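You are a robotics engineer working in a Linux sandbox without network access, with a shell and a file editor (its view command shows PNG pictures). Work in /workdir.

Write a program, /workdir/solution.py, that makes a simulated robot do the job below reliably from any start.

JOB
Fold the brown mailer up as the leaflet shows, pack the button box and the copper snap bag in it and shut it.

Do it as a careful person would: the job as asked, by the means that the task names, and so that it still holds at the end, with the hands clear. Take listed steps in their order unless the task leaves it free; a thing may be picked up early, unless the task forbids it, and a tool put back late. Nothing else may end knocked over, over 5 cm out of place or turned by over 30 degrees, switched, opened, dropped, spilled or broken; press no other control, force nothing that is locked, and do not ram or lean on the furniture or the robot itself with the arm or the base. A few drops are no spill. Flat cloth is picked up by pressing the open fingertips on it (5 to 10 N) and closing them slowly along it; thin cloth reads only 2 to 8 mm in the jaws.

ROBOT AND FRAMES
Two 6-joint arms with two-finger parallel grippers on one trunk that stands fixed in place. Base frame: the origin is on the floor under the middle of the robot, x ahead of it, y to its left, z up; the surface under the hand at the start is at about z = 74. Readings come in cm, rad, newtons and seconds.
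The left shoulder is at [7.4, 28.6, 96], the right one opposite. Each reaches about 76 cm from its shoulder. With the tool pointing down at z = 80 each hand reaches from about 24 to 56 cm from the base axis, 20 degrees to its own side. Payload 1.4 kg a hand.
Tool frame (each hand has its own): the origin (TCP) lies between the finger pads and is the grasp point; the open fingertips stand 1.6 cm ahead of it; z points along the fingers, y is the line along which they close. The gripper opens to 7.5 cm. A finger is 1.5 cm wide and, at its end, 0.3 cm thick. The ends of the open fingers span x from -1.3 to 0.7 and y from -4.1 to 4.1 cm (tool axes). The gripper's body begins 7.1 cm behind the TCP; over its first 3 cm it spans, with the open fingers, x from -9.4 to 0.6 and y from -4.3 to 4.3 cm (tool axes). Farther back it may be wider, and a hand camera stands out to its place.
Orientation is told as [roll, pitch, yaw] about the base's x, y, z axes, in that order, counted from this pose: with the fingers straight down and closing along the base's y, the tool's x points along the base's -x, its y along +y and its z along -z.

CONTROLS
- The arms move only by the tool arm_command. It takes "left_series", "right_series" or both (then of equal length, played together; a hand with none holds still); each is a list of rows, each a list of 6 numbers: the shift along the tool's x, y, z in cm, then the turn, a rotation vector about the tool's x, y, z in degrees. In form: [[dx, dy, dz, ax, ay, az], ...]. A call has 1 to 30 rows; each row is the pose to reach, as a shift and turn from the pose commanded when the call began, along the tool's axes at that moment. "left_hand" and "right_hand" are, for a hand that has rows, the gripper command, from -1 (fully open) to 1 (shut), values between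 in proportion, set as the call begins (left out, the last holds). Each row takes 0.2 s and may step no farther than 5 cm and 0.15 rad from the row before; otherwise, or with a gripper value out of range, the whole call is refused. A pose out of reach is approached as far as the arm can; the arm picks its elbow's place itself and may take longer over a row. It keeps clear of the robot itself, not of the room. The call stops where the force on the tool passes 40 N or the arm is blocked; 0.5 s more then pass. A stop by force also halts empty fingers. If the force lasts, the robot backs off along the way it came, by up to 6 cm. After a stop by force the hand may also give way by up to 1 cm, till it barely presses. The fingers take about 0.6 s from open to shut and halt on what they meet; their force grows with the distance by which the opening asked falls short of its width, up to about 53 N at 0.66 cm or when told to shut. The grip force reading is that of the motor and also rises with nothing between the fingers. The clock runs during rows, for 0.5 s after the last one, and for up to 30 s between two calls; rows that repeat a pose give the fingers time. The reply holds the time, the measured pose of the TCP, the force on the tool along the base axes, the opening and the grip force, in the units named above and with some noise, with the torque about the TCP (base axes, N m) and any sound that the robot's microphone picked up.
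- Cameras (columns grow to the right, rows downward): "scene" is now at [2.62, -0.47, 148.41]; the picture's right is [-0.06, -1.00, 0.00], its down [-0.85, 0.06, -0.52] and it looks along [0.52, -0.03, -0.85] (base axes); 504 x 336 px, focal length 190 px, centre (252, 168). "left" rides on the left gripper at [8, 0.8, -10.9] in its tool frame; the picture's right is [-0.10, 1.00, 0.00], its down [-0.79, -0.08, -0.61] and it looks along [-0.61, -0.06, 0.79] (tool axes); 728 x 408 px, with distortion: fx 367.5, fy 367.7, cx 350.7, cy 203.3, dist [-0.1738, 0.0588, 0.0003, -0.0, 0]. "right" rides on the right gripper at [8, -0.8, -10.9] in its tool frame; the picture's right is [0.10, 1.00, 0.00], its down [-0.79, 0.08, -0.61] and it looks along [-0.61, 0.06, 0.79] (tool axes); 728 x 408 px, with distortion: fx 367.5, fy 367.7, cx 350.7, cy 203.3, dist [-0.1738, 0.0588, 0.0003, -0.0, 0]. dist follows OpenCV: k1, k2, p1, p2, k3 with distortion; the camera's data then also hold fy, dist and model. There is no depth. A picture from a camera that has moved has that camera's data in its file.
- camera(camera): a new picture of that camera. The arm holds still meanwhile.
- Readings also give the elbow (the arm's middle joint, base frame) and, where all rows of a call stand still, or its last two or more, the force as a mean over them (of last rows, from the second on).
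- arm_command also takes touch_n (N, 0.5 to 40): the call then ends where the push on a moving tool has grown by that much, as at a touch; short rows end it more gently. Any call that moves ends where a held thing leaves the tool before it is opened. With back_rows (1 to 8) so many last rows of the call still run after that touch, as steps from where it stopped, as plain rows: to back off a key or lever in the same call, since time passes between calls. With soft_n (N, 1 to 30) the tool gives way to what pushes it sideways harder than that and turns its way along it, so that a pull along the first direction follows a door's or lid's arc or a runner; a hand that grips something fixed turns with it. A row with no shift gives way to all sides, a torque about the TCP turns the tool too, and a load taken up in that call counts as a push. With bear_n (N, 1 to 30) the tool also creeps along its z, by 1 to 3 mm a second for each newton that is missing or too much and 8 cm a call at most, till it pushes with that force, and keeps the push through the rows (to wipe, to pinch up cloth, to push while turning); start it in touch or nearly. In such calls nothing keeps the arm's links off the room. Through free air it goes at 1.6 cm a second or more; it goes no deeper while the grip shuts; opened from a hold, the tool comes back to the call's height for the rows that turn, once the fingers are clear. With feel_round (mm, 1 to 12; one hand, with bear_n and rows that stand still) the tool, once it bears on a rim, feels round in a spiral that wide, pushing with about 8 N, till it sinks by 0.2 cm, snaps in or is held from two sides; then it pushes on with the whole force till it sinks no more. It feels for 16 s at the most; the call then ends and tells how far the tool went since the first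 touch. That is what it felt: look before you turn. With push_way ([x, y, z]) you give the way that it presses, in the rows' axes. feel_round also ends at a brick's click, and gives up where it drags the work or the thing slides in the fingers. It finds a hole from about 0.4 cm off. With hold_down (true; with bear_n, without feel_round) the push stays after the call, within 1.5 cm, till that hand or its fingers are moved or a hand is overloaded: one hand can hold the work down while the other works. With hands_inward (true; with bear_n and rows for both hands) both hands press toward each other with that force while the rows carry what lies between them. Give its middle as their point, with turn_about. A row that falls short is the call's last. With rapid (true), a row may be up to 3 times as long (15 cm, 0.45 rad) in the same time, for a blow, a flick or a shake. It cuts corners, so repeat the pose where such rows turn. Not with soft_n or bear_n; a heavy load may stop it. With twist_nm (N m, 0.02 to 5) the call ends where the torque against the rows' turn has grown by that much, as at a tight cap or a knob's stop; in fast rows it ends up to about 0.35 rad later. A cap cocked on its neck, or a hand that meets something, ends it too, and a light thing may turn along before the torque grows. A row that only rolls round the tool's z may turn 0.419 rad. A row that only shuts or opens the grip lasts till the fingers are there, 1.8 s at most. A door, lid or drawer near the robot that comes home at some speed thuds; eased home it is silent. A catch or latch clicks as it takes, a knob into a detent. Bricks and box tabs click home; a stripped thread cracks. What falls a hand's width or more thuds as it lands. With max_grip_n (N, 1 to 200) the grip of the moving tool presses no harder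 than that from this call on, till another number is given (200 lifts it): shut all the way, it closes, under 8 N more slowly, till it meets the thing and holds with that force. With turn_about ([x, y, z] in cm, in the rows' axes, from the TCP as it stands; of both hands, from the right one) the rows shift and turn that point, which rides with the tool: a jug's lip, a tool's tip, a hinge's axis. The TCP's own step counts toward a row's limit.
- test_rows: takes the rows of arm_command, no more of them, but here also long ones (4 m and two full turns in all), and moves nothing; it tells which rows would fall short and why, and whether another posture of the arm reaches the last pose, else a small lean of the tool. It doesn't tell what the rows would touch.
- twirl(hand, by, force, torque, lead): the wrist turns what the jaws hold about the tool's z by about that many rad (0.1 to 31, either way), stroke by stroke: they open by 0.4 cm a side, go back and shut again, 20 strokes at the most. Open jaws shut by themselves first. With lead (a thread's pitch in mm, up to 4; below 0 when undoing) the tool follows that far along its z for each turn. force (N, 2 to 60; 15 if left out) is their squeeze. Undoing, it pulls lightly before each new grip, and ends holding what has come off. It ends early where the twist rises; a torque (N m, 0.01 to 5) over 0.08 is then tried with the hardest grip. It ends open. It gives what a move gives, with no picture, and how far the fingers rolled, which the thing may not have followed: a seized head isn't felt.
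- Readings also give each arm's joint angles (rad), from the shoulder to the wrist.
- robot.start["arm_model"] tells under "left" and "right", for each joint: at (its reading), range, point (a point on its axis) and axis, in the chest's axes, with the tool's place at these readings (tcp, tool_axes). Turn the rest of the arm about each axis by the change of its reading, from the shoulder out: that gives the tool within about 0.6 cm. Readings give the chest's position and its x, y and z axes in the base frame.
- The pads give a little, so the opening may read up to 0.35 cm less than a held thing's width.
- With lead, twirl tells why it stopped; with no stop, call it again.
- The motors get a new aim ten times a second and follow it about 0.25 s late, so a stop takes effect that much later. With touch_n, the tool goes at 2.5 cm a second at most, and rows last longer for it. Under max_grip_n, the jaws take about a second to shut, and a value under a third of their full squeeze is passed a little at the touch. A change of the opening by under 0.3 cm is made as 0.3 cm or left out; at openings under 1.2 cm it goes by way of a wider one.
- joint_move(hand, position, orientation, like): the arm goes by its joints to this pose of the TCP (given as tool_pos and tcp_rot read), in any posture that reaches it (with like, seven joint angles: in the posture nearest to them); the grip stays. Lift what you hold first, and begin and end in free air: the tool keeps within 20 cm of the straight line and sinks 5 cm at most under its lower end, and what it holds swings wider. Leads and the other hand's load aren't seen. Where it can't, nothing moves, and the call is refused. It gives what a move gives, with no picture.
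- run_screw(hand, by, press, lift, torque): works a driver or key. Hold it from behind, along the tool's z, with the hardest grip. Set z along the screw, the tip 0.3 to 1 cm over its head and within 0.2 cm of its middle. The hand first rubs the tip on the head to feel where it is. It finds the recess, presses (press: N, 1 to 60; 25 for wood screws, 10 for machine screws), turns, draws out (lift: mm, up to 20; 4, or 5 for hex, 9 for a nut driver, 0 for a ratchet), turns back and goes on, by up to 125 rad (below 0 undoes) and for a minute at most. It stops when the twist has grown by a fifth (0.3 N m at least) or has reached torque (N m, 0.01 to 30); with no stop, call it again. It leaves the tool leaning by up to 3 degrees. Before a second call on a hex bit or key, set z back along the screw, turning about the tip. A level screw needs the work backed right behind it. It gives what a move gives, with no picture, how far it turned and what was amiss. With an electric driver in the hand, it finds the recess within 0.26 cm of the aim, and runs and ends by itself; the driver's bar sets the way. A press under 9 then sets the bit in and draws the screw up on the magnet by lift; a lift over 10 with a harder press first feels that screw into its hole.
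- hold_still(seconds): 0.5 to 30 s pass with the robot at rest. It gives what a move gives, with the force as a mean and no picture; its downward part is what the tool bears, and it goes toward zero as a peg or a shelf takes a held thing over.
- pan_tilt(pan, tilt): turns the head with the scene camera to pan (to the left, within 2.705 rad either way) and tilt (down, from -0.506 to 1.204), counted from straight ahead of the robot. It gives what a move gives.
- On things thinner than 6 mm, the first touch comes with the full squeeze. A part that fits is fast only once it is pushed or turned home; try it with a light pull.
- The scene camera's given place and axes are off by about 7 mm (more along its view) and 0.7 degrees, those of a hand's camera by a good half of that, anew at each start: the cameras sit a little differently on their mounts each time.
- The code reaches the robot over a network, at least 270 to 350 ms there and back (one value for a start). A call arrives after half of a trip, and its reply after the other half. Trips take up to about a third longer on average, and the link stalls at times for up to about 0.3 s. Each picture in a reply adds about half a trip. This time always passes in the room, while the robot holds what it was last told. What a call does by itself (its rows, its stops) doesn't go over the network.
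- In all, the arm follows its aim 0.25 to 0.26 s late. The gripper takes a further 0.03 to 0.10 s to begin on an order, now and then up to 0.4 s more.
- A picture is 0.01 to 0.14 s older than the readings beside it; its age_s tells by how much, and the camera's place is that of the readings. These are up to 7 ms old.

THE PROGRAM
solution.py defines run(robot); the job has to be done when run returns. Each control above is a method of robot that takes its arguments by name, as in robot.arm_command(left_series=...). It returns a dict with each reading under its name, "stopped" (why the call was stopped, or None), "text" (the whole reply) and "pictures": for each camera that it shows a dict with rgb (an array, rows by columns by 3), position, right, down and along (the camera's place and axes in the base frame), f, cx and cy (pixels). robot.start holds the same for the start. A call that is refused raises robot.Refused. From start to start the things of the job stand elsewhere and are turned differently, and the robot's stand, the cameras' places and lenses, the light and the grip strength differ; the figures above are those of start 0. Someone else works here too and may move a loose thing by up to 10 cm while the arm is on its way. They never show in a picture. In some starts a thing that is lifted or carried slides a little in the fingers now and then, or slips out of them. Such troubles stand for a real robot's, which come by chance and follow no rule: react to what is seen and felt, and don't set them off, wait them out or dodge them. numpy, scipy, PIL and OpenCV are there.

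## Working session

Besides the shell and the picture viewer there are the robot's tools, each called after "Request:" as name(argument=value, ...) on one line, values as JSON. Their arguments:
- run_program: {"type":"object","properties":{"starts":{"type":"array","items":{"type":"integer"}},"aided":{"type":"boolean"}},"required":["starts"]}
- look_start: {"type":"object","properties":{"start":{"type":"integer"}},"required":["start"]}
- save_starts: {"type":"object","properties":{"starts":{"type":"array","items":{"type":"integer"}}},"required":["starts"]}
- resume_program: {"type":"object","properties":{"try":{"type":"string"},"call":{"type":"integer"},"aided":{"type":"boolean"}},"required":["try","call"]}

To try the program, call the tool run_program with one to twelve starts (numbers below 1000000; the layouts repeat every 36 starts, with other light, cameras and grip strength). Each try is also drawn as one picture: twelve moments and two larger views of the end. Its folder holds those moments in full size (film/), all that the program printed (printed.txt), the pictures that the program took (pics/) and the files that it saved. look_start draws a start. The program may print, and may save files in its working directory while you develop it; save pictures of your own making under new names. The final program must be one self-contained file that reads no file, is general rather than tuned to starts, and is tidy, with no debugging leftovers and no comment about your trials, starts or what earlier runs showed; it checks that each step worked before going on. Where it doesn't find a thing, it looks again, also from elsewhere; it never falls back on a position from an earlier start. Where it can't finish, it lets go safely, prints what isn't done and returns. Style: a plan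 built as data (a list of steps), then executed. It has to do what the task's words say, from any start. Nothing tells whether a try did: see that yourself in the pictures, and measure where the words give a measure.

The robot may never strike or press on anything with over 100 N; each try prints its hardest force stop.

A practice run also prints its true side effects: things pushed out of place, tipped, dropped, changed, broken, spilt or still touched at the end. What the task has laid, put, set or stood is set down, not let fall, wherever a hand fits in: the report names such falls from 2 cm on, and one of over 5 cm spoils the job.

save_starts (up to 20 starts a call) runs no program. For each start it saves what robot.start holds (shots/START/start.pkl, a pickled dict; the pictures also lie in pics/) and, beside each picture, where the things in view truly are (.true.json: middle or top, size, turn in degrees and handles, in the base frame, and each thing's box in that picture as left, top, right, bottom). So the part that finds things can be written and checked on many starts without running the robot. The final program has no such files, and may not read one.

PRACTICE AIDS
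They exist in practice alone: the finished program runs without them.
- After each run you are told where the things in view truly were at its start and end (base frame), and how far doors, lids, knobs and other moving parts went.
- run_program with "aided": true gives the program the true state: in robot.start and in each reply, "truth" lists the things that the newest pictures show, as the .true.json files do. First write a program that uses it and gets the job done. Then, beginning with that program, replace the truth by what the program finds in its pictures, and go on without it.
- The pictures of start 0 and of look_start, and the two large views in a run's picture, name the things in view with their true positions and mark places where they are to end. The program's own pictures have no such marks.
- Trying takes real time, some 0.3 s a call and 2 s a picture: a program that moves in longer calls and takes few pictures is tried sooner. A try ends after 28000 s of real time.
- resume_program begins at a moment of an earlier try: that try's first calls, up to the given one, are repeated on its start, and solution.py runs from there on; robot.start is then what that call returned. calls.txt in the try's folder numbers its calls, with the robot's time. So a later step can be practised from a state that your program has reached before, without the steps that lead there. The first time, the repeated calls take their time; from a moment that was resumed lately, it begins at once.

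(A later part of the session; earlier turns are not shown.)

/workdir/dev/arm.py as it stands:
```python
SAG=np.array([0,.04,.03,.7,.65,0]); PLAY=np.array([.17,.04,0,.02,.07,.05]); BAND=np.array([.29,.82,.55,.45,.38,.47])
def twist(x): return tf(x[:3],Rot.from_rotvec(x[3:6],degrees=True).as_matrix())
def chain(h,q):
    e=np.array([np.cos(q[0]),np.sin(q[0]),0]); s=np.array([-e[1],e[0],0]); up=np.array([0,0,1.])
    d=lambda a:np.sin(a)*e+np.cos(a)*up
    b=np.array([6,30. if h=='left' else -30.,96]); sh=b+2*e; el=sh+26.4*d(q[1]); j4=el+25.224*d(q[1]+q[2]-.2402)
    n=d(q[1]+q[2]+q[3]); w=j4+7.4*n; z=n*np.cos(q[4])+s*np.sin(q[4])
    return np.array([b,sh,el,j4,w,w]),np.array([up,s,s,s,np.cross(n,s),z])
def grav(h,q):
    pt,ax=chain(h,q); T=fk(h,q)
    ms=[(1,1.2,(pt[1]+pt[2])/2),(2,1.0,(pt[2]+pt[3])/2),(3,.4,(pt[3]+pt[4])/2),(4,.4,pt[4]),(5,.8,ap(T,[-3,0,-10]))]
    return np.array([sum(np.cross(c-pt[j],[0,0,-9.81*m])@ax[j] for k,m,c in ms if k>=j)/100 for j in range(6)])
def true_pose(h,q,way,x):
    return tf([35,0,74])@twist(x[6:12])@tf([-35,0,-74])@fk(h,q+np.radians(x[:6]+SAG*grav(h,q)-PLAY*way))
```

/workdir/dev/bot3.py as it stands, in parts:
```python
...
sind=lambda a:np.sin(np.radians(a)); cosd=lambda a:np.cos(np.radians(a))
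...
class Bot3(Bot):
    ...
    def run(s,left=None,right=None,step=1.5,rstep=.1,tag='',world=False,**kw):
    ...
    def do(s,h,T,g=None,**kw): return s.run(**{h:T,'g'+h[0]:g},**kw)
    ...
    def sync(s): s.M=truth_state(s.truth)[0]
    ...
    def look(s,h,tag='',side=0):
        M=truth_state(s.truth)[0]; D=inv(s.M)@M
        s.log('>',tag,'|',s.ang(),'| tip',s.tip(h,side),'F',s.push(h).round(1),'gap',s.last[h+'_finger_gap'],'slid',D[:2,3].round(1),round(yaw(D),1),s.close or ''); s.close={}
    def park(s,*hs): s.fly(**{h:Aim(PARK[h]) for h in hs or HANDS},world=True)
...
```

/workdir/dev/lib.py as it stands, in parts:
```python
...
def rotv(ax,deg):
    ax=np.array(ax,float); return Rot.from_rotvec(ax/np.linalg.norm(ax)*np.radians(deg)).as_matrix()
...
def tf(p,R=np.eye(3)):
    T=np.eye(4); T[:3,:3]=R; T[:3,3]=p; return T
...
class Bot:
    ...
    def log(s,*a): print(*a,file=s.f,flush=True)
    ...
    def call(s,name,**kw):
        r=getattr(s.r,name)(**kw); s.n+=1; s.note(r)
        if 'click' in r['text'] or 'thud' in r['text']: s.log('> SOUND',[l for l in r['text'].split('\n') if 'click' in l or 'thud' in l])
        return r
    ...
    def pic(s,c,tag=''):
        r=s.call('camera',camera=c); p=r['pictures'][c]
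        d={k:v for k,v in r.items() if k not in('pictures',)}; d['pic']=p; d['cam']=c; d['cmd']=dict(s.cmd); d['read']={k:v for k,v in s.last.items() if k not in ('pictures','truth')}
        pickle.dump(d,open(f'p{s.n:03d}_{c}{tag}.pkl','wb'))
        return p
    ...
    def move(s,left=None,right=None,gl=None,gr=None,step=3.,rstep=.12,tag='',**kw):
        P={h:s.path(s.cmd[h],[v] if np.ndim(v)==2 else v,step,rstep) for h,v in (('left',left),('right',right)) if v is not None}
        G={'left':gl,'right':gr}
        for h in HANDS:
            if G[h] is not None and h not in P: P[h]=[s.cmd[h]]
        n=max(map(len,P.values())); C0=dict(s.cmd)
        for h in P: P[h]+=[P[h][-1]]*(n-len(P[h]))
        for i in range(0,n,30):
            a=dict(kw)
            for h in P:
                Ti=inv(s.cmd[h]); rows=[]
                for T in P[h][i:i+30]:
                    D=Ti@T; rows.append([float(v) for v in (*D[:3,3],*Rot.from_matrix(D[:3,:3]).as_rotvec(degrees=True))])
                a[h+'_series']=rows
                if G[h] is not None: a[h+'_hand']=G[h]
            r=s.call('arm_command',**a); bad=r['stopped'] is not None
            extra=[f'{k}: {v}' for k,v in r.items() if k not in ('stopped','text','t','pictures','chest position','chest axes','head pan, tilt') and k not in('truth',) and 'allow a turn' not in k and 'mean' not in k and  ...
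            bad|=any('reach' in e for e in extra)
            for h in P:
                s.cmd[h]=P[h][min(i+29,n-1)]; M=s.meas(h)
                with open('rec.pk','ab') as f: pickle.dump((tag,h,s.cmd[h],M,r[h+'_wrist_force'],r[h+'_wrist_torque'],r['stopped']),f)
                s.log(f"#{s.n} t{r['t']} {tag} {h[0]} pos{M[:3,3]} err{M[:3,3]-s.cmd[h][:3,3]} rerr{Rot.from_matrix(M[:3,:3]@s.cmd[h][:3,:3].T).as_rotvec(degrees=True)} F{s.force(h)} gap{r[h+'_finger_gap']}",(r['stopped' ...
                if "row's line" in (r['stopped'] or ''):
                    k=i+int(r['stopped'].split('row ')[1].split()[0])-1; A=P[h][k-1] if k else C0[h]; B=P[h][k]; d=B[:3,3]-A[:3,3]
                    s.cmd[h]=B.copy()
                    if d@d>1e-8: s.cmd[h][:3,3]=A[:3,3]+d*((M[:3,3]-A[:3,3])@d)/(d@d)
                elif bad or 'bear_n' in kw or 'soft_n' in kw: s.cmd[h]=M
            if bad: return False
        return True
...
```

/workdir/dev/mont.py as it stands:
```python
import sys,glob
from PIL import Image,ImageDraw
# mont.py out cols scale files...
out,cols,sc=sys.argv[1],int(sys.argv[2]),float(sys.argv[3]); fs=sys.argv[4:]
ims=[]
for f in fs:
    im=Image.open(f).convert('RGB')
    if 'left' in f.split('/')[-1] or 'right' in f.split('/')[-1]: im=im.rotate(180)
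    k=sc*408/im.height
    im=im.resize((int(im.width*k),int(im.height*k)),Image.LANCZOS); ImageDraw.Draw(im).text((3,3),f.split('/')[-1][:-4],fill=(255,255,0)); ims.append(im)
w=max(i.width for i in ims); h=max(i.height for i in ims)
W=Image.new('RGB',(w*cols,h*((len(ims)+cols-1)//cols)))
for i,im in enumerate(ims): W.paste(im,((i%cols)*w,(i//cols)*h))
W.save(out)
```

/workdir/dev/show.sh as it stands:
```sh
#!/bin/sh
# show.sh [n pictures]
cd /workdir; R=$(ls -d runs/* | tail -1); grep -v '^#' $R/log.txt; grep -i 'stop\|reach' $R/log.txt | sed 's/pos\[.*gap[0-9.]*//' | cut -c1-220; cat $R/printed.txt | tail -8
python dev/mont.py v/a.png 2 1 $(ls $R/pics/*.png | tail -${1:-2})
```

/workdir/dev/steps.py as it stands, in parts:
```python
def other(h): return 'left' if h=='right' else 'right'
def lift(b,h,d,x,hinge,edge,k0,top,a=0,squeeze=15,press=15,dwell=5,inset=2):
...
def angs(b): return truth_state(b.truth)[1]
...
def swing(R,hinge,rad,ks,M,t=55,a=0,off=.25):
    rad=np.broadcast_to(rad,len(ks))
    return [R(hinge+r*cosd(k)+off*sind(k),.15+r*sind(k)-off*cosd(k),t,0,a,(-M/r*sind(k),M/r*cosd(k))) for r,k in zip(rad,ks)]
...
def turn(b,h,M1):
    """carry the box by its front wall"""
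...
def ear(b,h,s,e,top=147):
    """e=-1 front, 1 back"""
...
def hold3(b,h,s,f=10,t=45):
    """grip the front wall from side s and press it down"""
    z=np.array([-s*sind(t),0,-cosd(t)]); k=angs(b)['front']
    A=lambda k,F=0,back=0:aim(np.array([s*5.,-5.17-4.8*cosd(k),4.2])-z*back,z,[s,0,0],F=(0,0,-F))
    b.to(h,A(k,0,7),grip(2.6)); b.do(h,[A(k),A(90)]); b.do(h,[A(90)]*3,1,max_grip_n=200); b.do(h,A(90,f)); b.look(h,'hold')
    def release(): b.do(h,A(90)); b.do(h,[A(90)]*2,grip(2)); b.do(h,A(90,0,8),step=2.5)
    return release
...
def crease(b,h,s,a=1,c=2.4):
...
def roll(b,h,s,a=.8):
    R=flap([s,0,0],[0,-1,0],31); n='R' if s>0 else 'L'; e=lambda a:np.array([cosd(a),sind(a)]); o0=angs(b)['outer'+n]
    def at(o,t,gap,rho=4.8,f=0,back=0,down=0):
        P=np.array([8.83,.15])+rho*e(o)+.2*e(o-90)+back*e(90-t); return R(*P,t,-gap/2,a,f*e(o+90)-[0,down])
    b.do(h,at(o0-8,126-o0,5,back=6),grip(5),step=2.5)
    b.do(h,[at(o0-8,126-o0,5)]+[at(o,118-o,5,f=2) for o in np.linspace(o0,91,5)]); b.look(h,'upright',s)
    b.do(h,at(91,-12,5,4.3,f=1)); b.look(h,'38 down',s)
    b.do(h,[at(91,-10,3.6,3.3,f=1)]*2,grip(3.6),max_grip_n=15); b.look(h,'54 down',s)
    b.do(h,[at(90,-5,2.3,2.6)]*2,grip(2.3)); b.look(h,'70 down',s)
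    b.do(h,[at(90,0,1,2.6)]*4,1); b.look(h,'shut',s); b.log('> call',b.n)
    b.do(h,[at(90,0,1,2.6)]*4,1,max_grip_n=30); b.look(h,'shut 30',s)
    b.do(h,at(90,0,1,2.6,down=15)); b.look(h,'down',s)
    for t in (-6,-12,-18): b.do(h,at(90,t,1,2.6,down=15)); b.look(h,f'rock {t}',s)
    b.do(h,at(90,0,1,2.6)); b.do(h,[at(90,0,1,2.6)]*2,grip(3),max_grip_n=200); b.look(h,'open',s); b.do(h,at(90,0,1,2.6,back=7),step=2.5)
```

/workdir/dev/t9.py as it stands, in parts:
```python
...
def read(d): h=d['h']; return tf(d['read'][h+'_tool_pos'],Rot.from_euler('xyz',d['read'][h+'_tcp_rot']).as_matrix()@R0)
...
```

```bash
cd /workdir/dev; for e in e2 e3 e11 e12 e13; do echo "== $e"; cat $e.py; done; cd ../runs; for r in 003 004 005 006 007; do echo == $r; grep -v '^#' ${r}_*/log.txt 2>/dev/null| head -12 | cut -c1-170; done
```

```text
== e2
def run(robot):
    b=Bot(robot)
    M=tf([36.1,1.6,74.0],rotv([0,0,1],-105.1))
    OFF={'left':np.array([-1.1,-.75,.35]),'right':np.array([.6,.3,-.2])}
    def P(h,p,z,x,tip=(0,0,1.6)):
        R=M[:3,:3]@frame(z,x); T=tf(ap(M,p)-R@np.array(tip)-OFF[h],R); m=ik(h,T)[1]
        if m.min()<1: b.log('limit',m)
        return T
    def look(tag=''):
        b.log('>   ',tag,b.angles(),'tip',tipm(),'F',M[:3,:3].T@b.force('right'))
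    tipm=lambda:ap(inv(M),ap(b.meas('right'),[0,-b.last['right_finger_gap']/2,1.6])+OFF['right'])
    b.pic('scene')
    R=lambda p,tilt=55:P('right',p,[-np.sin(np.radians(tilt)),0,-np.cos(np.radians(tilt))],[0,-1,0],(0,-3.75,1.6))
    for u,h in ((17,1),(15,2),(13,3),(24,3),(22,1),(17,1),(13,2),(11,3),(22,3),(17,1),(11,3),(8,4),(20,4)):
        b.go('right',R([u,2,h]),step=1,tag=f'h{h}'); look(f'{u},{h}')
    b.pic('right')
    b.call('hold_still',seconds=30); look('wait')
== e3
def run(robot):
    b=Bot(robot); rng=np.random.default_rng(1)
    b.move(left=jpath('left',b.cmd['left'],PARK['left']),right=jpath('right',b.cmd['right'],PARK['right']),rstep=.14,step=4.5)
    b.pic('scene'); c=np.array(b.truth['brown mailer']['centre'])
    for h in HANDS:
        n=0
        while n<22:
            t=rng.uniform(0,60); az=rng.uniform(-180,180); ro=rng.uniform(-180,180)
            z=np.array([np.sin(np.radians(t))*np.cos(np.radians(az)),np.sin(np.radians(t))*np.sin(np.radians(az)),-np.cos(np.radians(t))])
            R=frame(z,[np.cos(np.radians(ro)),np.sin(np.radians(ro)),0]); T=tf(c+[*rng.uniform(-12,12,2),rng.uniform(7,15)],R)
            cam=ap(T,[8,0,-11]); al=R@[-.61,0,.79]
            if al[2]>-.6 or np.linalg.norm((cam-al*(cam[2]-74)/al[2]-c)[:2])>9: continue
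            q,m,pts=ik(h,T)
            if m.min()<5 or pts[3][0]<20 or ap(T,[[-9.4,4.3,-7],[-9.4,-4.3,-7]])[:,2].min()<80: continue
            P=jpath(h,b.cmd[h],T)
            if min(p[2,3] for p in P)<80 or max(p[0,3] for p in P)>58: continue
            b.go(h,P,rstep=.14,step=4.5); b.pic(h); n+=1
        b.go(h,[tf(b.cmd[h][:3,3]+[0,0,5],b.cmd[h][:3,:3])])
        b.go(h,jpath(h,b.cmd[h],PARK[h]),rstep=.14,step=4.5)
    b.pic('scene')
== e11
def run(robot):
    b=Bot3(robot,31); X=[-1,0,0]
    b.park(); b.pic('scene'); b.sync()
    for i in range(3):
        k=angs(b)['tuck']
        if k<18: lift(b,'left',[0,1,0],X,21.2,26.75,k,45 if k<6 else 58,2.5)
    if angs(b)['tuck']<12: return
    drag(b,'left',[0,1,0],X,21.2,26.75,angs(b)['tuck'],tf([40,-6,74]),2.5)
    b.park('left'); b.pic('scene'); b.sync()
    for i in range(3):
        k=angs(b)['front']
        if k<18: lift(b,'right',[0,-1,0],X,5.17,11.21,k,45 if k<6 else 58,4)
    b.park(); b.pic('scene')
== e12
def run(robot):
    b=Bot3(robot,31); X=[-1,0,0]; b.sync(); f,k='right','left'
    F,B=flap([0,-1,0],X),flap([0,1,0],X)
    hold(b,k,B,2.5,55,0,12)
    b.to(f,F(14,7,55,0,2.3),1); b.do(f,[F(12.5,.6,55,0,2.3),F(9.9,.6,55,0,2.3)],step=1.2)
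    b.do(f,swing(F,5.17,4.8,range(15,91,15),13,a=2.3)); b.look(f,'90')
    b.do(f,swing(F,5.17,4.8,range(105,136,15),15,a=2.3)); b.look(f,'135')
    r,w=5.17+4.6*cosd(138),.15+4.6*sind(138)
    b.do(f,F(r,w,62,0,2.3,(-6,-12))); b.look(f,'pressed')
    b.do(k,[B(2.5,.5,55),B(5,4,55),B(29,7,55),B(28,.6,55),B(24.4,.6,55)],step=2.5)
    b.do(k,swing(B,5.17,[19.2,19,18.7,18.4],[12,24,36,48],12)); b.look(k,'48')
    b.do(k,swing(B,5.17,[18.2,18],[62,76],14)); b.look(k,'76')
    b.do(k,swing(B,5.17,[17.7,17.4,17.2],[88,100,110],14)); b.look(k,'110'); b.pic('scene')
    b.call('hold_still',seconds=4)
    b.do(k,swing(B,5.17,[17.5,18,19,21,22],[100,85,70,58,45],0)+[B(22,5,58)],step=3); b.look(k,'off'); b.pic('scene')
    if angs(b)['back']<25: return
    b.do(k,swing(B,5.17,5.3,[25],0,t=58)); b.look(k,'under')
    b.do(k,swing(B,5.17,5.3,[40,55,70,85,100],14)); b.look(k,'100')
    b.do(k,swing(B,5.17,5.3,[112,125,138],16)); b.look(k,'138')
    b.do(k,swing(B,5.17,5.3,[140],35)); b.look(k,'pressed'); b.pic('scene')
    b.call('hold_still',seconds=8); b.look(k,'held')
    b.run(**{k:swing(B,5.17,5.3,[137,120,105,90,75],0)+[B(14,9,55)],f:swing(F,5.17,4.8,[137,120,105,90,75],0,a=2.3)+[F(14,9,55)]}); b.look(f,'off')
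    b.park(); b.pic('scene'); b.look(f,'end')
== e13
def run(robot):
    b=Bot3(robot,31); b.sync(); S=((1,'right','R'),(-1,'left','L'))
    turn(b,'right',tf([43.5,0,74],rotv(UP,-90)))
    b.park(); b.pic('scene'); b.sync()
    for s,h,n in S:
        for i in range(3):
            k=angs(b)['inner'+n]
            if k<17: lift(b,h,[s,0,0],[0,-1,0],15.6,21.59,k,k+38,3.3,squeeze=12,inset=.35)
    for s,h,n in S:
        b.park(h); out=hold2(b,other(h),-s)
        ear(b,h,s,-1); ear(b,h,s,1)
        if s<0: straighten(b,h,s); b.log('call',b.n); roll(b,h,s)
        b.do(other(h),out,step=2.5); b.park(); b.pic('scene'); b.sync(); b.look(h,'end')
== 003
== 004
/workdir/runs/004_start21 True
<class 'list'> [{'name': 'brown mailer', 'centre': [36.0, 1.3, 74.1], 'size': [17.6, 10.3, 0.3], 'yaw': -105.0, 'tilt': 0, 'foot_top_z': [74.0, 74.3]}, {'name': 'button b
[0.57 0.09 1.72 1.32 0.01 0.57] [-0.574, 0.091, 0.0, 1.719, 1.323, 1.581, -0.569]
[0.33 0.3  1.59 1.25 0.01 0.33] [0.332, 0.304, 0.0, 1.585, 1.25, 1.562, 0.33]
== 005

== 006
[106.43  69.3   21.96 -10.79  84.69  76.52]
[116.25  66.97  30.65   3.98  88.01  86.22]
[119.97  83.67  75.16  13.99  78.76  91.4 ]
[104.68  72.16  55.35   8.66  74.44  76.44]
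[125.47  67.9   50.61  23.01  88.01  95.45]
[115.72  41.15  -6.86  -1.41  88.01 105.7 ]
[107.37  91.38  75.5   34.08  88.01  17.35]
[108.38  75.07  32.25  -6.38  84.82  78.47]
[122.19  80.61  65.98  16.65  83.67  92.51]
[118.05  57.92  27.45   9.83  88.01  88.03]
== 007
z -0.0042763239149049
 bw=0 fw=0 lbe=0 lfe=0 liw=-0 llw=0 low=0 lwt=-0 l=-0 rbe=-0 rfe=-0 riw=-0 rlw=0 row=-0 rwt=-0 tf=-0 [36.0, 1.3, 74.1] -105.0
 bw=0 fw=0 lbe=0 lfe=0 liw=-0 llw=0 low=0 lwt=-0 l=-0 rbe=-0 rfe=-0 riw=-0 rlw=0 row=-0 rwt=-0 tf=-0 [36.0, 1.3, 74.1] -105.0
 bw=0 fw=0 lbe=0 lfe=0 liw=-0 llw=0 low=0 lwt=-0 l=-0 rbe=-0 rfe=-0 riw=-0 rlw=0 row=0 rwt=-0 tf=-0 [36.0, 1.3, 74.1] -105.0
 bw=0 fw=0 lbe=0 lfe=0 liw=-0 llw=0 low=0 lwt=-0 l=-0 rbe=0 rfe=-0 riw=0 rlw=0 row=-0 rwt=0 tf=-0 [36.0, 1.4, 74.1] -105.0
 bw=0 fw=0 lbe=0 lfe=0 liw=-0 llw=0 low=0 lwt=-0 l=-0 rbe=0 rfe=-0 riw=0 rlw=0 row=-0 rwt=0 tf=-0 [36.2, 2.0, 74.1] -105.0
 bw=0 fw=0 lbe=0 lfe=0 liw=-0 llw=0 low=0 lwt=-0 l=-0 rbe=0 rfe=-0 riw=0 rlw=0 row=-0 rwt=0 tf=-0 [36.4, 2.8, 74.1] -104.0
 bw=-0 fw=0 lbe=0 lfe=0 liw=-0 llw=0 low=0 lwt=-0 l=-0 rbe=0 rfe=-0 riw=0 rlw=0 row=0 rwt=0 tf=-0 [36.5, 3.1, 74.1] -104.0
 bw=-0 fw=0 lbe=0 lfe=0 liw=-0 llw=0 low=0 lwt=-0 l=-0 rbe=0 rfe=-0 riw=0 rlw=0 row=0 rwt=0 tf=-0 [36.5, 3.3, 74.1] -105.0
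 bw=-0 fw=0 lbe=0 lfe=0 liw=-0 llw=0 low=0 lwt=-0 l=-0 rbe=0 rfe=-0 riw=0 rlw=0 row=0 rwt=0 tf=-0 [36.5, 3.3, 74.1] -105.0
```

```bash
cd /workdir/dev; for e in e7 e8 e9 e10; do echo "== $e"; cat $e.py | cut -c1-200; done; cd ../runs; for r in $(ls | sed -n 8,36p); do echo -n "$r: "; sed -n '/^def run/,$p' $r/solution.py | grep -o "look([^)]*)" | tr '\n' ' ' | cut -c1-120; echo; done
```

```text
== e7
def run(robot):
    b=start(robot,21); h='left'
    park(b); b.pic('scene'); b.sync()
    for w,step,g,z,dd in ((-.7,1.5,1,[0,0,-1],1),(-2,1.5,1,[0,0,-1],-1),(-2,.4,-1,[0,0,-1],1),(-2,1.5,1,[0,.5,-1],-1)):
        D=lambda u,w:pose([u,0,w],z,[0,-1,0])
        b.do(h,D(0,3),g); b.do(h,D(0,w),step=.8); b.look(h,'down')
        for u in (2,5): b.do(h,D(u*dd,w),step=step); b.look(h,f'u {u*dd}')
        b.do(h,D(u*dd,3)); b.sync()
    pinch_lift(b,h,flap([-1,0,0],[0,-1,0]),21.59,2.7); b.sync(); park(b,h); h='right'
    pinch_lift(b,h,flap([0,-1,0],[1,0,0]),11.21,3.5)
== e8
def run(robot):
    b=start(robot,21); h='right'
    park(b); b.pic('scene'); b.sync()
    L=lambda w:pose([-5,0,w],[.35,0,-1],[0,-1,0])
    b.fly('left',L(3),1); b.do('left',L(-2),step=.8); b.look('left','hold')
    for t,w0,g in ((38,-.6,1),(42,-.6,1),(30,-1.5,1),(38,-1.5,-.3)):
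        R=lambda u,w:pose([u,2.5 if g>0 else 0,w],[-sind(t),0,-cosd(t)],[-1,0,0],(.6,0,1.6))
        b.fly(h,R(23,2.5),g); b.do(h,R(23,w0),step=.7); b.look(h,f'down {t} {w0}')
        for u in (21.5,20.5,19.3):
            b.do(h,R(u,w0),step=.4); b.look(h,f'u {u}')
        b.pic(h)
        b.do(h,R(19.3,1.5),step=.4); b.look(h,f'up')
        b.do(h,R(24,1.5)); b.look(h,'free'); b.sync()
== e9
def run(robot):
    b=Bot3(robot,21)
    b.park(); b.pic('scene'); b.sync()
    pinch(b,'right',[1,0,0],[0,-1,0],21.59,2.8); b.park()
    pinch(b,'left',[-1,0,0],[0,-1,0],21.59,2.8,squeeze=6); 
    pinch(b,'left',[0,-1,0],[-1,0,0],11.21,4.5,squeeze=10,press=25); b.park()
    pinch(b,'right',[1,0,0],[0,-1,0],12.95,-17.5,squeeze=8); b.park()
== e10
def run(robot):
    b=Bot3(robot,31); b.park()
    b.fly(left=Aim(tf([40,12,93],frame([0,-.6,-.8],[0,.8,-.6]))),right=Aim(tf([38,-22,88],rpy(0,0,14))),gl=-1,gr=-1,world=True); b.pic('left')
    b.fly(right=Aim(tf([42,-17,88],rpy(0,0,104))),gr=1,world=True); b.pic('left')
    b.fly(right=Aim(tf([42,-10,88],frame([0,.77,-.64],[-1,0,0]))),world=True); b.pic('left'); b.pic('scene')
010_start21: look(tag='') look() look('') look('free') look('wait') look('') look('wait') 

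011_start21: look(tag='') look() look('') look('free') 

012_start21: look(tag='') look() look() look() look() look() look('free') look() look(f'{u},{h}') look('wait') 

013_start21: look(tag='') look() look() look() look() look() look() look() look('free') look('wait') 

014_start21: look(tag='') look() look() look() look() look() look('free') look() look(f'{u},{h}') look('wait') 

015_start21: look(tag='') look(f'{u},{h}') look('wait') 

016_start21: 
016_start3: 
016_start31: 
017_start21: look(h,'hover',1) look(h,f'w {w}',1) look(h,'pinch',1) look(h,f't {t}',1) look(h,'open',1) look(h,'free',1) 

018_start21: look(h,'hover',1) look(h,f'down',1) look(h,'pinch',1) look(h,f't {t}',1) look(h,'open',1) look(h,'free',1) look('left','

019_start21: look(h,'hover',1) look(h,f'down',1) look(h,'pinch',1) look(h,f't {t}',1) look(h,'open',1) look(h,'free',1) look('left','

020_start21: look(h,'free') look(h,f'at {a}') look(h,f'back {a}') look(h,'wait') 

021_start21: look(h,'free') look(h,f'at {wait}') look(h,f'back') look(h,'wait') look(h,f'cycle') look(h,'inside') look(h,f'open {a}')

022_start31: look(h,'down') look(h,'dragged') look(h,'under') look(h,'60') look(h,'95') look(h,'150') look(h,'released') 

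023_start31: look(h,'down') look(h,'dragged') look(h,'under') look(h,'60') look(h,'95') look(h,'150') look(h,'released') 

024_start21: look(h,'down') look(h,f'u {u*dd}') 

025_start21: look('left','hold') look(h,f'down {t} {w0}') look(h,f'u {u}') look(h,f'up') look(h,'free') 

026_start21: look('left','hold') look(h,'down',-1) look(h,f'pushed {t} {d}',-1) look(h,'7',-1) look(h,'11',-1) look(h,'free',-1) 

027_start21: look('left','hold') look(h,'down',-1) look(h,f'pushed {t} {d}',-1) look(h,'7',-1) look(h,'11',-1) look(h,'free',-1) 

028_start31: 
029_start21: look('left','hold') look(h,'down',-1) look(h,f'pushed {t} {d}',-1) look(h,'7',-1) look(h,'11',-1) look(h,'free',-1) 

030_start31: 
031_start21: look(h,'hold') 

032_start21: 
033_start21: 
034_start31: 
035_start31: 
036_start31: 
```

```bash
cd /workdir/runs; grep '^>' 024_start21/log.txt | head -13 | cut -c1-200; grep '^>' 022_start31/log.txt | head -3 | cut -c1-200; sed -n '/^def run/,$p' 022_start31/solution.py | head -8 | cut -c1-200
```

```text
> down |  | tip [ 0.06 -0.11  0.08] F [-1.  1.  6.] gap 0.0 40.8 slid [0. 0.] 0.0
> u 2 |  | tip [ 1.33 -0.11  0.07] F [-4. -6.  3.] gap 0.0 40.4 slid [ 0.9 -0.1] 1.0
> u 5 |  | tip [ 4.22 -0.05  0.09] F [-5. -6.  2.] gap 0.0 41.0 slid [ 2.4 -0.1] 2.0
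> down |  | tip [-0.21 -0.13  0.02] F [-3. -4. 10.] gap 0.0 40.9 slid [0. 0.] -0.0
> u -2 |  | tip [-0.35 -0.09 -0.02] F [4. 3. 6.] gap 0.0 41.1 slid [0. 0.] -0.0
> u -5 |  | tip [-2.3   0.48 -0.01] F [5. 3. 5.] gap 0.0 40.4 slid [-1.4  0.5] -1.0
> down |  | tip [ 0.13 -0.15  0.02] F [-0.  0. 10.] gap 7.49 0.0 slid [0. 0.] 0.0
> u 2 |  | tip [ 1.01 -0.02  0.06] F [-6. -4.  8.] gap 7.46 0.1 slid [0.6 0.1] 1.0
> u 5 |  | tip [4.08 0.32 0.08] F [-7. -4.  7.] gap 7.49 0.0 slid [3.1 0.2] 1.0
> down |  | tip [-0.06 -0.19  0.27] F [-3. -5. 16.] gap 0.0 40.9 slid [0. 0.] -0.0
> u -2 |  | tip [-0.24  0.16  0.29] F [ 3. -2. 10.] gap 0.0 40.7 slid [0.  0.2] -0.0
> u -5 |  | tip [-1.87  1.5   0.3 ] F [ 5. -0.  5.] gap 0.0 41.1 slid [-1.2  1.4] -0.0
> down |  | tip [-22.25  -2.84  -0.19] F [0. 1. 4.] gap 7.49 0.1 slid [0. 0.] 0.0
> down |  | tip [-6.57 -2.94  0.31] F [-2. -2.  5.] gap 7.5 0.1 slid [0. 0.] 0.0
> dragged | front=1 | tip [0.89 1.71 0.27] F [8. 6. 0.] gap 7.48 0.0 slid [ 4.4 12.4] 18.0
> closed | front=1 | tip [-0.17 23.19 -0.06] F [-4.  1.  5.] gap 7.04 3.1 slid [0. 0.] -0.0
def run(robot):
    b=start(robot,31); h='right'
    b.run(left=jpath('left',b.goal['left'],PARK['left']),right=jpath('right',b.goal['right'],PARK['right']),step=4,rstep=.125)
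    b.pic('scene'); b.sync()
    D=lambda w:pose([0,0,w],-UP,[-1,0,0])
    b.fly(h,D(3),-1); b.do(h,D(-.7),step=.7); b.look(h,'down')
    b.M=tf([42,-4,74]); b.do(h,D(-.7),rstep=.06); b.look(h,'dragged'); b.do(h,D(5))
    b.fly(h,inv(b.M)@PARK[h]); b.pic('scene'); b.sync(); b.log(b.M)
```

```bash
cd /workdir/runs; grep -h 'held thing\|would meet' 061_start31/log.txt | cut -c1-600; sed -n 18,30p 061_start31/log.txt | cut -c1-50 >/dev/null; grep -n '^#2[0-9] ' 061_start31/log.txt | cut -c1-150; grep '^>' 038_start31/log.txt | cut -c1-170; ls 061_start31; head -c 600 061_start31/calls.txt
```

```text
#21 t403.3  r pos[39.81 -7.46 79.33] err[0.39 0.16 0.92] rerr[-0.4  -1.7  -0.29] F[ 0.6 -0.4 -0.1] gap2.16 stopped in row 2 (right hand): the held thing left the tool; the commanded pose 
#27 t414.2  r pos[39.51 -7.67 78.68] err[4.77 1.49 5.47] rerr[  7.04 -11.54  -1.76] F[-2.5 -6.1 22.5] gap1.34  right hand out of reach, approached as far as the arm can: row 2 (row 2: the arm would meet the other arm; short by 0.6 cm and 0.035 rad)
30:#20 t401.0  r pos[39.68 -6.61 79.07] err[ 0.13 -0.52  0.04] rerr[-2.01 -0.66 -0.64] F[-0.7  0.3  1.8] gap3.92 
32:#21 t403.3  r pos[39.81 -7.46 79.33] err[0.39 0.16 0.92] rerr[-0.4  -1.7  -0.29] F[ 0.6 -0.4 -0.1] gap2.16 stopped in row 2 (right hand): the held 
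34:#22 t405.1  r pos[39.88 -7.95 79.22] err[0.43 0.43 0.68] rerr[ 0.29 -1.35 -0.18] F[0.6 0.3 4.1] gap1.23 
37:#23 t406.9  r pos[39.9  -8.07 79.19] err[0.45 0.31 0.65] rerr[ 0.15 -1.18 -0.04] F[-0.1  1.2  3.8] gap0.84 
39:#24 t408.6  r pos[39.4  -8.23 78.68] err[6.75 4.13 5.67] rerr[  7.77 -15.57   0.06] F[-2.8 -0.4 24.5] gap0.84 
41:#25 t410.4  r pos[39.44 -7.83 78.71] err[5.72 3.   5.3 ] rerr[  7.15 -13.03  -1.95] F[-5.7 -6.8 24.6] gap0.95 
43:#26 t412.3  r pos[39.5  -7.7  78.71] err[5.26 2.31 5.34] rerr[  5.26 -12.41  -1.81] F[-4.1 -6.3 23.1] gap1.21 
45:#27 t414.2  r pos[39.51 -7.67 78.68] err[4.77 1.49 5.47] rerr[  7.04 -11.54  -1.76] F[-2.5 -6.1 22.5] gap1.34  right hand out of reach, approached 
47:#28 t416.3  r pos[39.73 -7.99 78.49] err[ 0.28  0.39 -0.05] rerr[-0.86 -0.96  0.07] F[-5.9 -1.7 24.3] gap0.84 
48:#29 t417.9  r pos[38.09 -8.21 75.89] err[-1.36  0.17 -2.65] rerr[-0.25  3.46  0.73] F[1.8 1.3 9.4] gap3.04 
> hold | front=22 tuck=28 | tip [-0.31  2.35  0.33] F [ -0.2   0.4 -12.6] gap 0.0 slid [0. 0.] 0.0
> 90 | front=83 tuck=28 | tip [-2.49 -5.88  4.33] F [-0.4  3.9 -0.3] gap 0.0 slid [0. 0.] 0.0
> 135 | front=133 tuck=28 | tip [-2.57 -2.35  3.31] F [ 0.4  3.6 -2. ] gap 0.0 slid [0. 0.] 0.0
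> pressed | front=141 tuck=28 fearR=-11 fearL=-11 | tip [-2.76 -1.75  2.97] F [  1.4   4.1 -10.7] gap 0.0 slid [0. 0.] 0.0
> 48 | front=144 back=32 lid=13 tuck=37 fearR=-15 fearL=-15 | tip [-0.07 18.11 13.43] F [-0.  -2.6 -1.4] gap 0.0 slid [0. 0.] 0.0
> 76 | front=144 back=61 lid=13 tuck=39 fearR=-15 fearL=-15 | tip [-0.11  9.78 17.93] F [ 0.2 -1.2 -0.5] gap 0.0 slid [0. 0.] 0.0
> 110 | front=144 back=96 lid=12 tuck=39 fearR=-16 fearL=-16 | tip [-0.19 -1.   17.42] F [ 0.6 -0.8 -1.4] gap 0.0 slid [0. 0.] 0.0
> off | front=144 back=50 tuck=28 fearR=-17 fearL=-17 | tip [-0.05 21.89  4.77] F [-0.5  1.   0.9] gap 0.0 slid [0.  0.1] 0.0
> under | front=144 back=50 tuck=28 fearR=-18 fearL=-18 | tip [ 0.13 10.05  2.14] F [0. 0. 0.] gap 0.0 slid [0.  0.1] 0.0
> 100 | front=145 back=101 tuck=28 fearR=-18 fearL=-18 | tip [-0.13  4.29  5.41] F [ 0.4 -1.8 -0.4] gap 0.0 slid [0.  0.1] 0.0
> 138 | front=145 back=135 tuck=28 fearR=-18 fearL=-18 | tip [-0.14  1.38  3.97] F [ 0.2 -2.  -2. ] gap 0.0 slid [0.  0.1] 0.0
> pressed | front=145 back=137 tuck=28 bearR=-2 fearR=-18 bearL=-2 fearL=-18 | tip [-0.2   1.18  3.84] F [ 0.5 -4.2 -4.7] gap 0.0 slid [0.  0.1] 0.0
> held | front=145 back=138 tuck=28 bearR=-5 fearR=-19 bearL=-5 fearL=-19 | tip [-0.23  1.14  3.79] F [ 0.5 -3.9 -4.4] gap 0.0 slid [0.  0.1] 0.0
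> off | front=87 back=80 tuck=28 fearR=-8 fearL=-8 | tip [  0.13 -13.98   8.93] F [-0.3 -0.2  0.1] gap 0.0 slid [0.2 0.6] -3.0
> end | front=87 back=80 tuck=28 fearR=-8 fearL=-8 | tip [-13.86 -32.27  21.4 ] F [-0.2  0.   0.2] gap 0.0 slid [0.2 0.6] -3.0
calls.txt
film
film.png
log.txt
p035_scene.pkl
pics
printed.txt
rec.pk
solution.py
1 2.7 s arm_command
2 3.1 s camera
3 6.9 s arm_command
4 9.6 s arm_command
5 10.9 s arm_command
6 13.6 s arm_command
7 15.2 s arm_command
8 17.9 s arm_command
9 19.2 s arm_command
10 22.2 s arm_command
11 23.5 s arm_command
12 26.6 s arm_command
13 28.3 s arm_command
14 30.7 s arm_command
15 34.7 s arm_command
16 37.1 s arm_command
17 38.8 s arm_command
18 43.4 s arm_command
19 45.0 s arm_command
20 46.8 s arm_command
21 51.1 s arm_command
22 51.5 s camera
23 55.6 s arm_command
24 58.4 s arm_command
25 59.8 s arm_command
26 63.0 s arm_command
27 64.7 s arm_command
28 67.2 s arm_command
29 68.7
```

```bash
cd /workdir/dev; python - <<'E'
s=open('lib.py').read()
s=s.replace("(r['stopped'] or '')[:80]","(r['stopped'] or '')[:400]").replace("            bad|=any('reach' in e for e in extra)\n","")
open('lib.py','w').write(s)
s=open('e12.py').read()
s=s.replace("""b.do(k,swing(B,5.17,5.3,[140],35)); b.look(k,'pressed'); b.pic('scene')
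    b.call('hold_still',seconds=8); b.look(k,'held')""","""r,w=5.17+5.1*cosd(143),.15+5.1*sind(143)
    b.do(k,B(r,w,62,0,0,(-7,-14))); b.look(k,'pressed')
    b.call('hold_still',seconds=8); b.look(k,'held')
    b.run(**{k:B(r,w,62,0,0,(-9,-20)),f:F(5.17+4.6*cosd(143),.15+4.6*sind(143),62,0,2.3,(-9,-20))}); b.call('hold_still',seconds=8); b.look(k,'held more')
    b.run(**{k:B(r,w,62,0,0,(-2,-3)),f:F(5.17+4.6*cosd(143),.15+4.6*sind(143),62,0,2.3,(-2,-3))})""").replace("; b.pic('scene')\n    b.call","\n    b.call").replace("b.look(k,'off'); b.pic('scene')","b.look(k,'off')")
open('e12.py','w').write(s)
E
sh mk.sh lib.py model.py arm.py shape.py bot3.py steps.py e12.py
```

```text
(no output)
```

Request:
resume_program(try="036_start31", call=36, aided=true)

```text
start 31: the program ran to its end; ended at 174 s after 26 calls; force stops 0; side effects: none; picture: runs/062_start31/film.png
truly, at the start (base frame, cm): brown mailer middle [46.1, 10.5, 74.1], turned 17.0 degrees; button box middle [44.4, -37.6, 74.9], turned -140.0 degrees; brown mailer inside top [46.0, 10.9, 74.3], turned 17.0 degrees; copper snap bag middle [41.7, 44.8, 74.9], turned 41.0 degrees; knurled mast rod middle [31.5, -51.0, 81.0], turned -90.0 degrees; plain mast rod middle [31.5, -56.5, 81.0], turned -90.0 degrees; teal thread cone middle [41.5, -49.2, 79.6], turned 120.0 degrees; peg block middle [31.5, -56.0, 75.2], turned -90.0 degrees; brown mailer left lid wing middle [31.8, 23.1, 74.1], turned to 0.0 degrees (shut 90.0, open 0.0); orange thread cone middle [41.5, -58.5, 79.6], turned -20.0 degrees; brown mailer left back ear middle [33.5, 15.0, 74.1], turned to 0.0 degrees (shut 90.0, open 0.0); black thumb nut middle [31.5, -61.5, 76.1], turned -90.0 degrees;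 brown mailer lid middle [41.3, 26.0, 74.1], turned to -0.0 degrees (shut 90.0, open 0.0); brown mailer tuck flap middle [39.1, 33.3, 74.1], turned to -0.0 degrees (shut 90.0, open 0.0); purple thread cone middle [51.0, -49.2, 79.6], turned 50.0 degrees; brown mailer back wall middle [43.7, 18.3, 74.1], turned to -0.0 degrees (shut 90.0, open 0.0)
truly, at the end (base frame, cm): brown mailer middle [40.8, -5.2, 74.1], turned 0.0 degrees; button box middle [44.4, -37.6, 74.9], turned -140.0 degrees; brown mailer inside top [40.8, -4.8, 74.3], turned 0.0 degrees; copper snap bag middle [41.7, 44.8, 74.9], turned 41.0 degrees; knurled mast rod middle [31.5, -51.0, 81.0], turned -90.0 degrees; plain mast rod middle [31.5, -56.5, 81.0], turned -90.0 degrees; teal thread cone middle [41.5, -49.2, 79.6], turned 120.0 degrees; peg block middle [31.5, -56.0, 75.2], turned -90.0 degrees; orange thread cone middle [41.5, -58.5, 79.6], turned -20.0 degrees; black thumb nut middle [31.5, -61.5, 76.1], turned -90.0 degrees; purple thread cone middle [51.0, -49.2, 79.6], turned 50.0 degrees; brown mailer left front ear middle [30.1, -10.9, 77.0], turned to -13.6 degrees (shut 90.0, open 0.0); yellow thread cone middle [51.0, -58.5, 79.6], turned -90.0 degrees; brown mailer front wall middle [40.8, -10.4, 77.2], turned to 88.8 degrees (shut 90.0, open 0.0); brown mailer left lid wing middle [30.9, 0.7, 85.2], turned to 0.7 degrees (shut 90.0, open 0.0); brown mailer left wall top middle [25.5, -5.1, 74.2], turned to -0.1 degrees (shut 90.0, open 0.0)
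truly, parts that move: brown mailer left lid wing turns from 90 (shut) to 0 (open) degrees: 0 at the start, 0 to 0.7 on the way, 0.7 at the end; brown mailer left back ear turns from 90 (shut) to 0 (open) degrees: 0 at the start, -23.9 to 0.8 on the way, -11 at the end; brown mailer lid turns from 90 (shut) to 0 (open) degrees: -0 at the start, -10.5 to 12.8 on the way, -0.7 at the end; brown mailer tuck flap turns from 90 (shut) to 0 (open) degrees: -0 at the start, -0 to 38.5 on the way, 20.9 at the end; brown mailer back wall turns from 90 (shut) to 0 (open) degrees: -0 at the start, -0.1 to 146.4 on the way, 86.9 at the end; brown mailer left front ear turns from 90 (shut) to 0 (open) degrees: 0.9 at the start, -28.4 to 0.9 on the way, -13.6 at the end; brown mailer front wall turns from 90 (shut) to 0 (open) degrees: 22.5 at the start, 22.5 to 148.7 on the way, 88.8 at the end; brown mailer right back ear turns from 90 (shut) to 0 (open) degrees: 0.5 at the start, -23.9 to 0.5 on the way, -11 at the end
```

```bash
sh /workdir/dev/show.sh 1 | cut -c1-260 | tail -n +8
```

```text
> off | front=144 back=50 tuck=28 fearR=-18 fearL=-18 | tip [-0.07 21.88  4.88] F [0.2 1.  1.1] gap 0.0 slid [0.  0.1] 0.0 {'finger/tuck': 0.5}
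> under | front=145 back=50 tuck=28 fearR=-18 fearL=-18 | tip [-0.12 10.14  2.07] F [ 0.7 -0.9 -0.3] gap 0.0 slid [0.  0.1] 0.0 
> 100 | front=145 back=101 tuck=28 fearR=-18 fearL=-18 | tip [-0.06  4.32  5.37] F [ 0.2 -1.6 -0.6] gap 0.0 slid [0.  0.1] 0.0 {'body/lid': -4.4, 'body/wingR': -4.4, 'body/tuck': -0.2, 'finger/back': -0.5, 'finger/lid': -2.5, 'finger/wingR': -0.1, 'motor/tuck'
> 138 | front=145 back=135 tuck=28 fearR=-19 fearL=-19 | tip [-0.11  1.41  3.96] F [ 0.1 -1.9 -1.9] gap 0.0 slid [0.  0.1] 0.0 {'finger/back': -3.1, 'finger/lid': -0.7}
> pressed | front=145 back=141 lid=-4 tuck=26 bearR=-7 fearR=-19 bearL=-7 fearL=-19 | tip [-0.35  0.84  3.58] F [  1.2  -7.4 -13.7] gap 0.0 slid [0.  0.1] 0.0 {'finger/back': -0.8, 'finger/lid': 0.5}
> held | front=145 back=145 lid=-9 tuck=23 bearR=-20 fearR=-20 bearL=-20 fearL=-20 | tip [-0.35  0.65  3.33] F [  0.7  -5.8 -14.1] gap 0.0 slid [0.  0.1] 0.0 
> held more | front=149 back=146 lid=-10 tuck=22 bearR=-24 fearR=-28 bearL=-24 fearL=-28 | tip [-0.49  0.52  3.23] F [  0.3  -6.5 -20.5] gap 0.0 slid [0.  0.1] 0.0 {'finger/back': -0.1, 'finger/front': -0.1, 'body/lid': 0.2, 'body/tuck': -0.5}
> off | front=89 back=87 tuck=21 bearR=-11 fearR=-14 bearL=-11 fearL=-14 | tip [ -0.09 -14.02   8.93] F [ 0.  -0.1  0.1] gap 0.0 slid [0.1 0.4] -1.0 {'finger/back': 0.0, 'finger/front': 0.2, 'body/lid': 0.2, 'body/tuck': -2.8, 'motor/tuck': -1.3, 'finger/lid':
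> end | front=89 back=87 tuck=21 bearR=-11 fearR=-14 bearL=-11 fearL=-14 | tip [-13.8  -32.37  21.49] F [-0.1 -0.   0.1] gap 0.0 slid [0.1 0.4] -1.0 
```

```bash
cd /workdir/dev; cat > e13.py <<'E'
def run(robot):
    b=Bot3(robot,31); b.sync(); S=((-1,'left','L'),(1,'right','R'))
    turn(b,'right',tf([43.5,0,74],rotv(UP,-90)))
    b.park(); b.pic('scene'); b.sync()
    for s,h,n in S:
        for i in range(3):
            k=angs(b)['inner'+n]
            if k<17: lift(b,h,[s,0,0],[0,-1,0],15.6,21.59,k,k+38,3.3,squeeze=12,inset=.35)
    for s,h,n in S:
        b.park(h); rel=hold3(b,other(h),-s)
        ear(b,h,s,-1); ear(b,h,s,1)
        if s>0: b.log('> call',b.n); crease(b,h,s); b.log('> call',b.n); roll(b,h,s)
        rel(); b.park(); b.pic('scene'); b.sync(); b.look(h,'end')
E
sed -i 's/    b.do(h,at(90,0,1,2.6,down=15)); b.look(h,.down.,s)/    b.do(h,at(90,0,1,2.6,down=8)); b.look(h,"down",s)/; s/b.do(h,at(90,t,1,2.6,down=15))/b.do(h,at(90,t,1,2.6,down=8))/' steps.py
sh mk.sh lib.py model.py arm.py shape.py bot3.py steps.py e13.py
```

```text
(no output)
```

Request:
resume_program(try="062_start31", call=62, aided=true)

```text
start 31: the program ran to its end; ended at 494 s after 120 calls; force stops 0; side effects: none; picture: runs/063_start31/film.png
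truly, at the start (base frame, cm): brown mailer middle [46.1, 10.5, 74.1], turned 17.0 degrees; button box middle [44.4, -37.6, 74.9], turned -140.0 degrees; brown mailer inside top [46.0, 10.9, 74.3], turned 17.0 degrees; copper snap bag middle [41.7, 44.8, 74.9], turned 41.0 degrees; knurled mast rod middle [31.5, -51.0, 81.0], turned -90.0 degrees; plain mast rod middle [31.5, -56.5, 81.0], turned -90.0 degrees; teal thread cone middle [41.5, -49.2, 79.6], turned 120.0 degrees; peg block middle [31.5, -56.0, 75.2], turned -90.0 degrees; brown mailer left lid wing middle [31.8, 23.1, 74.1], turned to 0.0 degrees (shut 90.0, open 0.0); orange thread cone middle [41.5, -58.5, 79.6], turned -20.0 degrees; brown mailer left back ear middle [33.5, 15.0, 74.1], turned to 0.0 degrees (shut 90.0, open 0.0); black thumb nut middle [31.5, -61.5, 76.1], turned -90.0 degrees; brown mailer lid middle [41.3, 26.0, 74.1], turned to -0.0 degrees (shut 90.0, open 0.0); brown mailer tuck flap middle [39.1, 33.3, 74.1], turned to -0.0 degrees (shut 90.0, open 0.0); purple thread cone middle [51.0, -49.2, 79.6], turned 50.0 degrees; brown mailer back wall middle [43.7, 18.3, 74.1], turned to -0.0 degrees (shut 90.0, open 0.0)
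truly, at the end (base frame, cm): brown mailer middle [34.6, -6.0, 74.1], turned -136.0 degrees; button box middle [44.4, -37.6, 74.9], turned -140.0 degrees; brown mailer inside top [34.9, -6.3, 74.3], turned -136.0 degrees; copper snap bag middle [41.7, 44.8, 74.9], turned 41.0 degrees; knurled mast rod middle [31.5, -51.0, 81.0], turned -90.0 degrees; brown mailer right lid wing middle [33.7, -19.3, 84.6], turned to 0.4 degrees (shut 90.0, open 0.0); teal thread cone middle [41.5, -49.2, 79.6], turned 120.0 degrees; plain mast rod middle [31.5, -56.5, 81.0], turned -90.0 degrees; brown mailer tuck flap middle [41.8, -13.4, 92.0], turned to 24.8 degrees (shut 90.0, open 0.0); brown mailer right back ear middle [31.5, -18.1, 76.8], turned to -10.8 degrees (shut 90.0, open 0.0); peg block middle [31.5, -56.0, 75.2], turned -90.0 degrees; orange thread cone middle [41.5, -58.5, 79.6], turned -20.0 degrees; purple thread cone middle [51.0, -49.2, 79.6], turned 50.0 degrees; brown mailer lid middle [40.8, -12.3, 84.6], turned to -0.5 degrees (shut 90.0, open 0.0); brown mailer right inner wall middle [21.3, -19.0, 74.2], turned to -0.0 degrees (shut 90.0, open 0.0); black thumb nut middle [31.5, -61.5, 76.1], turned -90.0 degrees
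truly, parts that move: brown mailer left lid wing turns from 90 (shut) to 0 (open) degrees: 0 at the start, 0 to 7.1 on the way, 1.2 at the end; brown mailer left back ear turns from 90 (shut) to 0 (open) degrees: 0 at the start, -23.9 to 0.8 on the way, -10.8 at the end; brown mailer lid turns from 90 (shut) to 0 (open) degrees: -0 at the start, -10.5 to 12.8 on the way, -0.5 at the end; brown mailer tuck flap turns from 90 (shut) to 0 (open) degrees: -0 at the start, -0 to 38.5 on the way, 24.8 at the end; brown mailer back wall turns from 90 (shut) to 0 (open) degrees: -0 at the start, -0.1 to 146.4 on the way, 70.7 at the end; brown mailer left front ear turns from 90 (shut) to 0 (open) degrees: 0.9 at the start, -28.4 to 0.9 on the way, -10.1 at the end; brown mailer front wall turns from 90 (shut) to 0 (open) degrees: 22.5 at the start, 22.5 to 148.7 on the way, 88.9 at the end; brown mailer right back ear turns from 90 (shut) to 0 (open) degrees: 0.5 at the start, -23.9 to 0.5 on the way, -10.8 at the end
```

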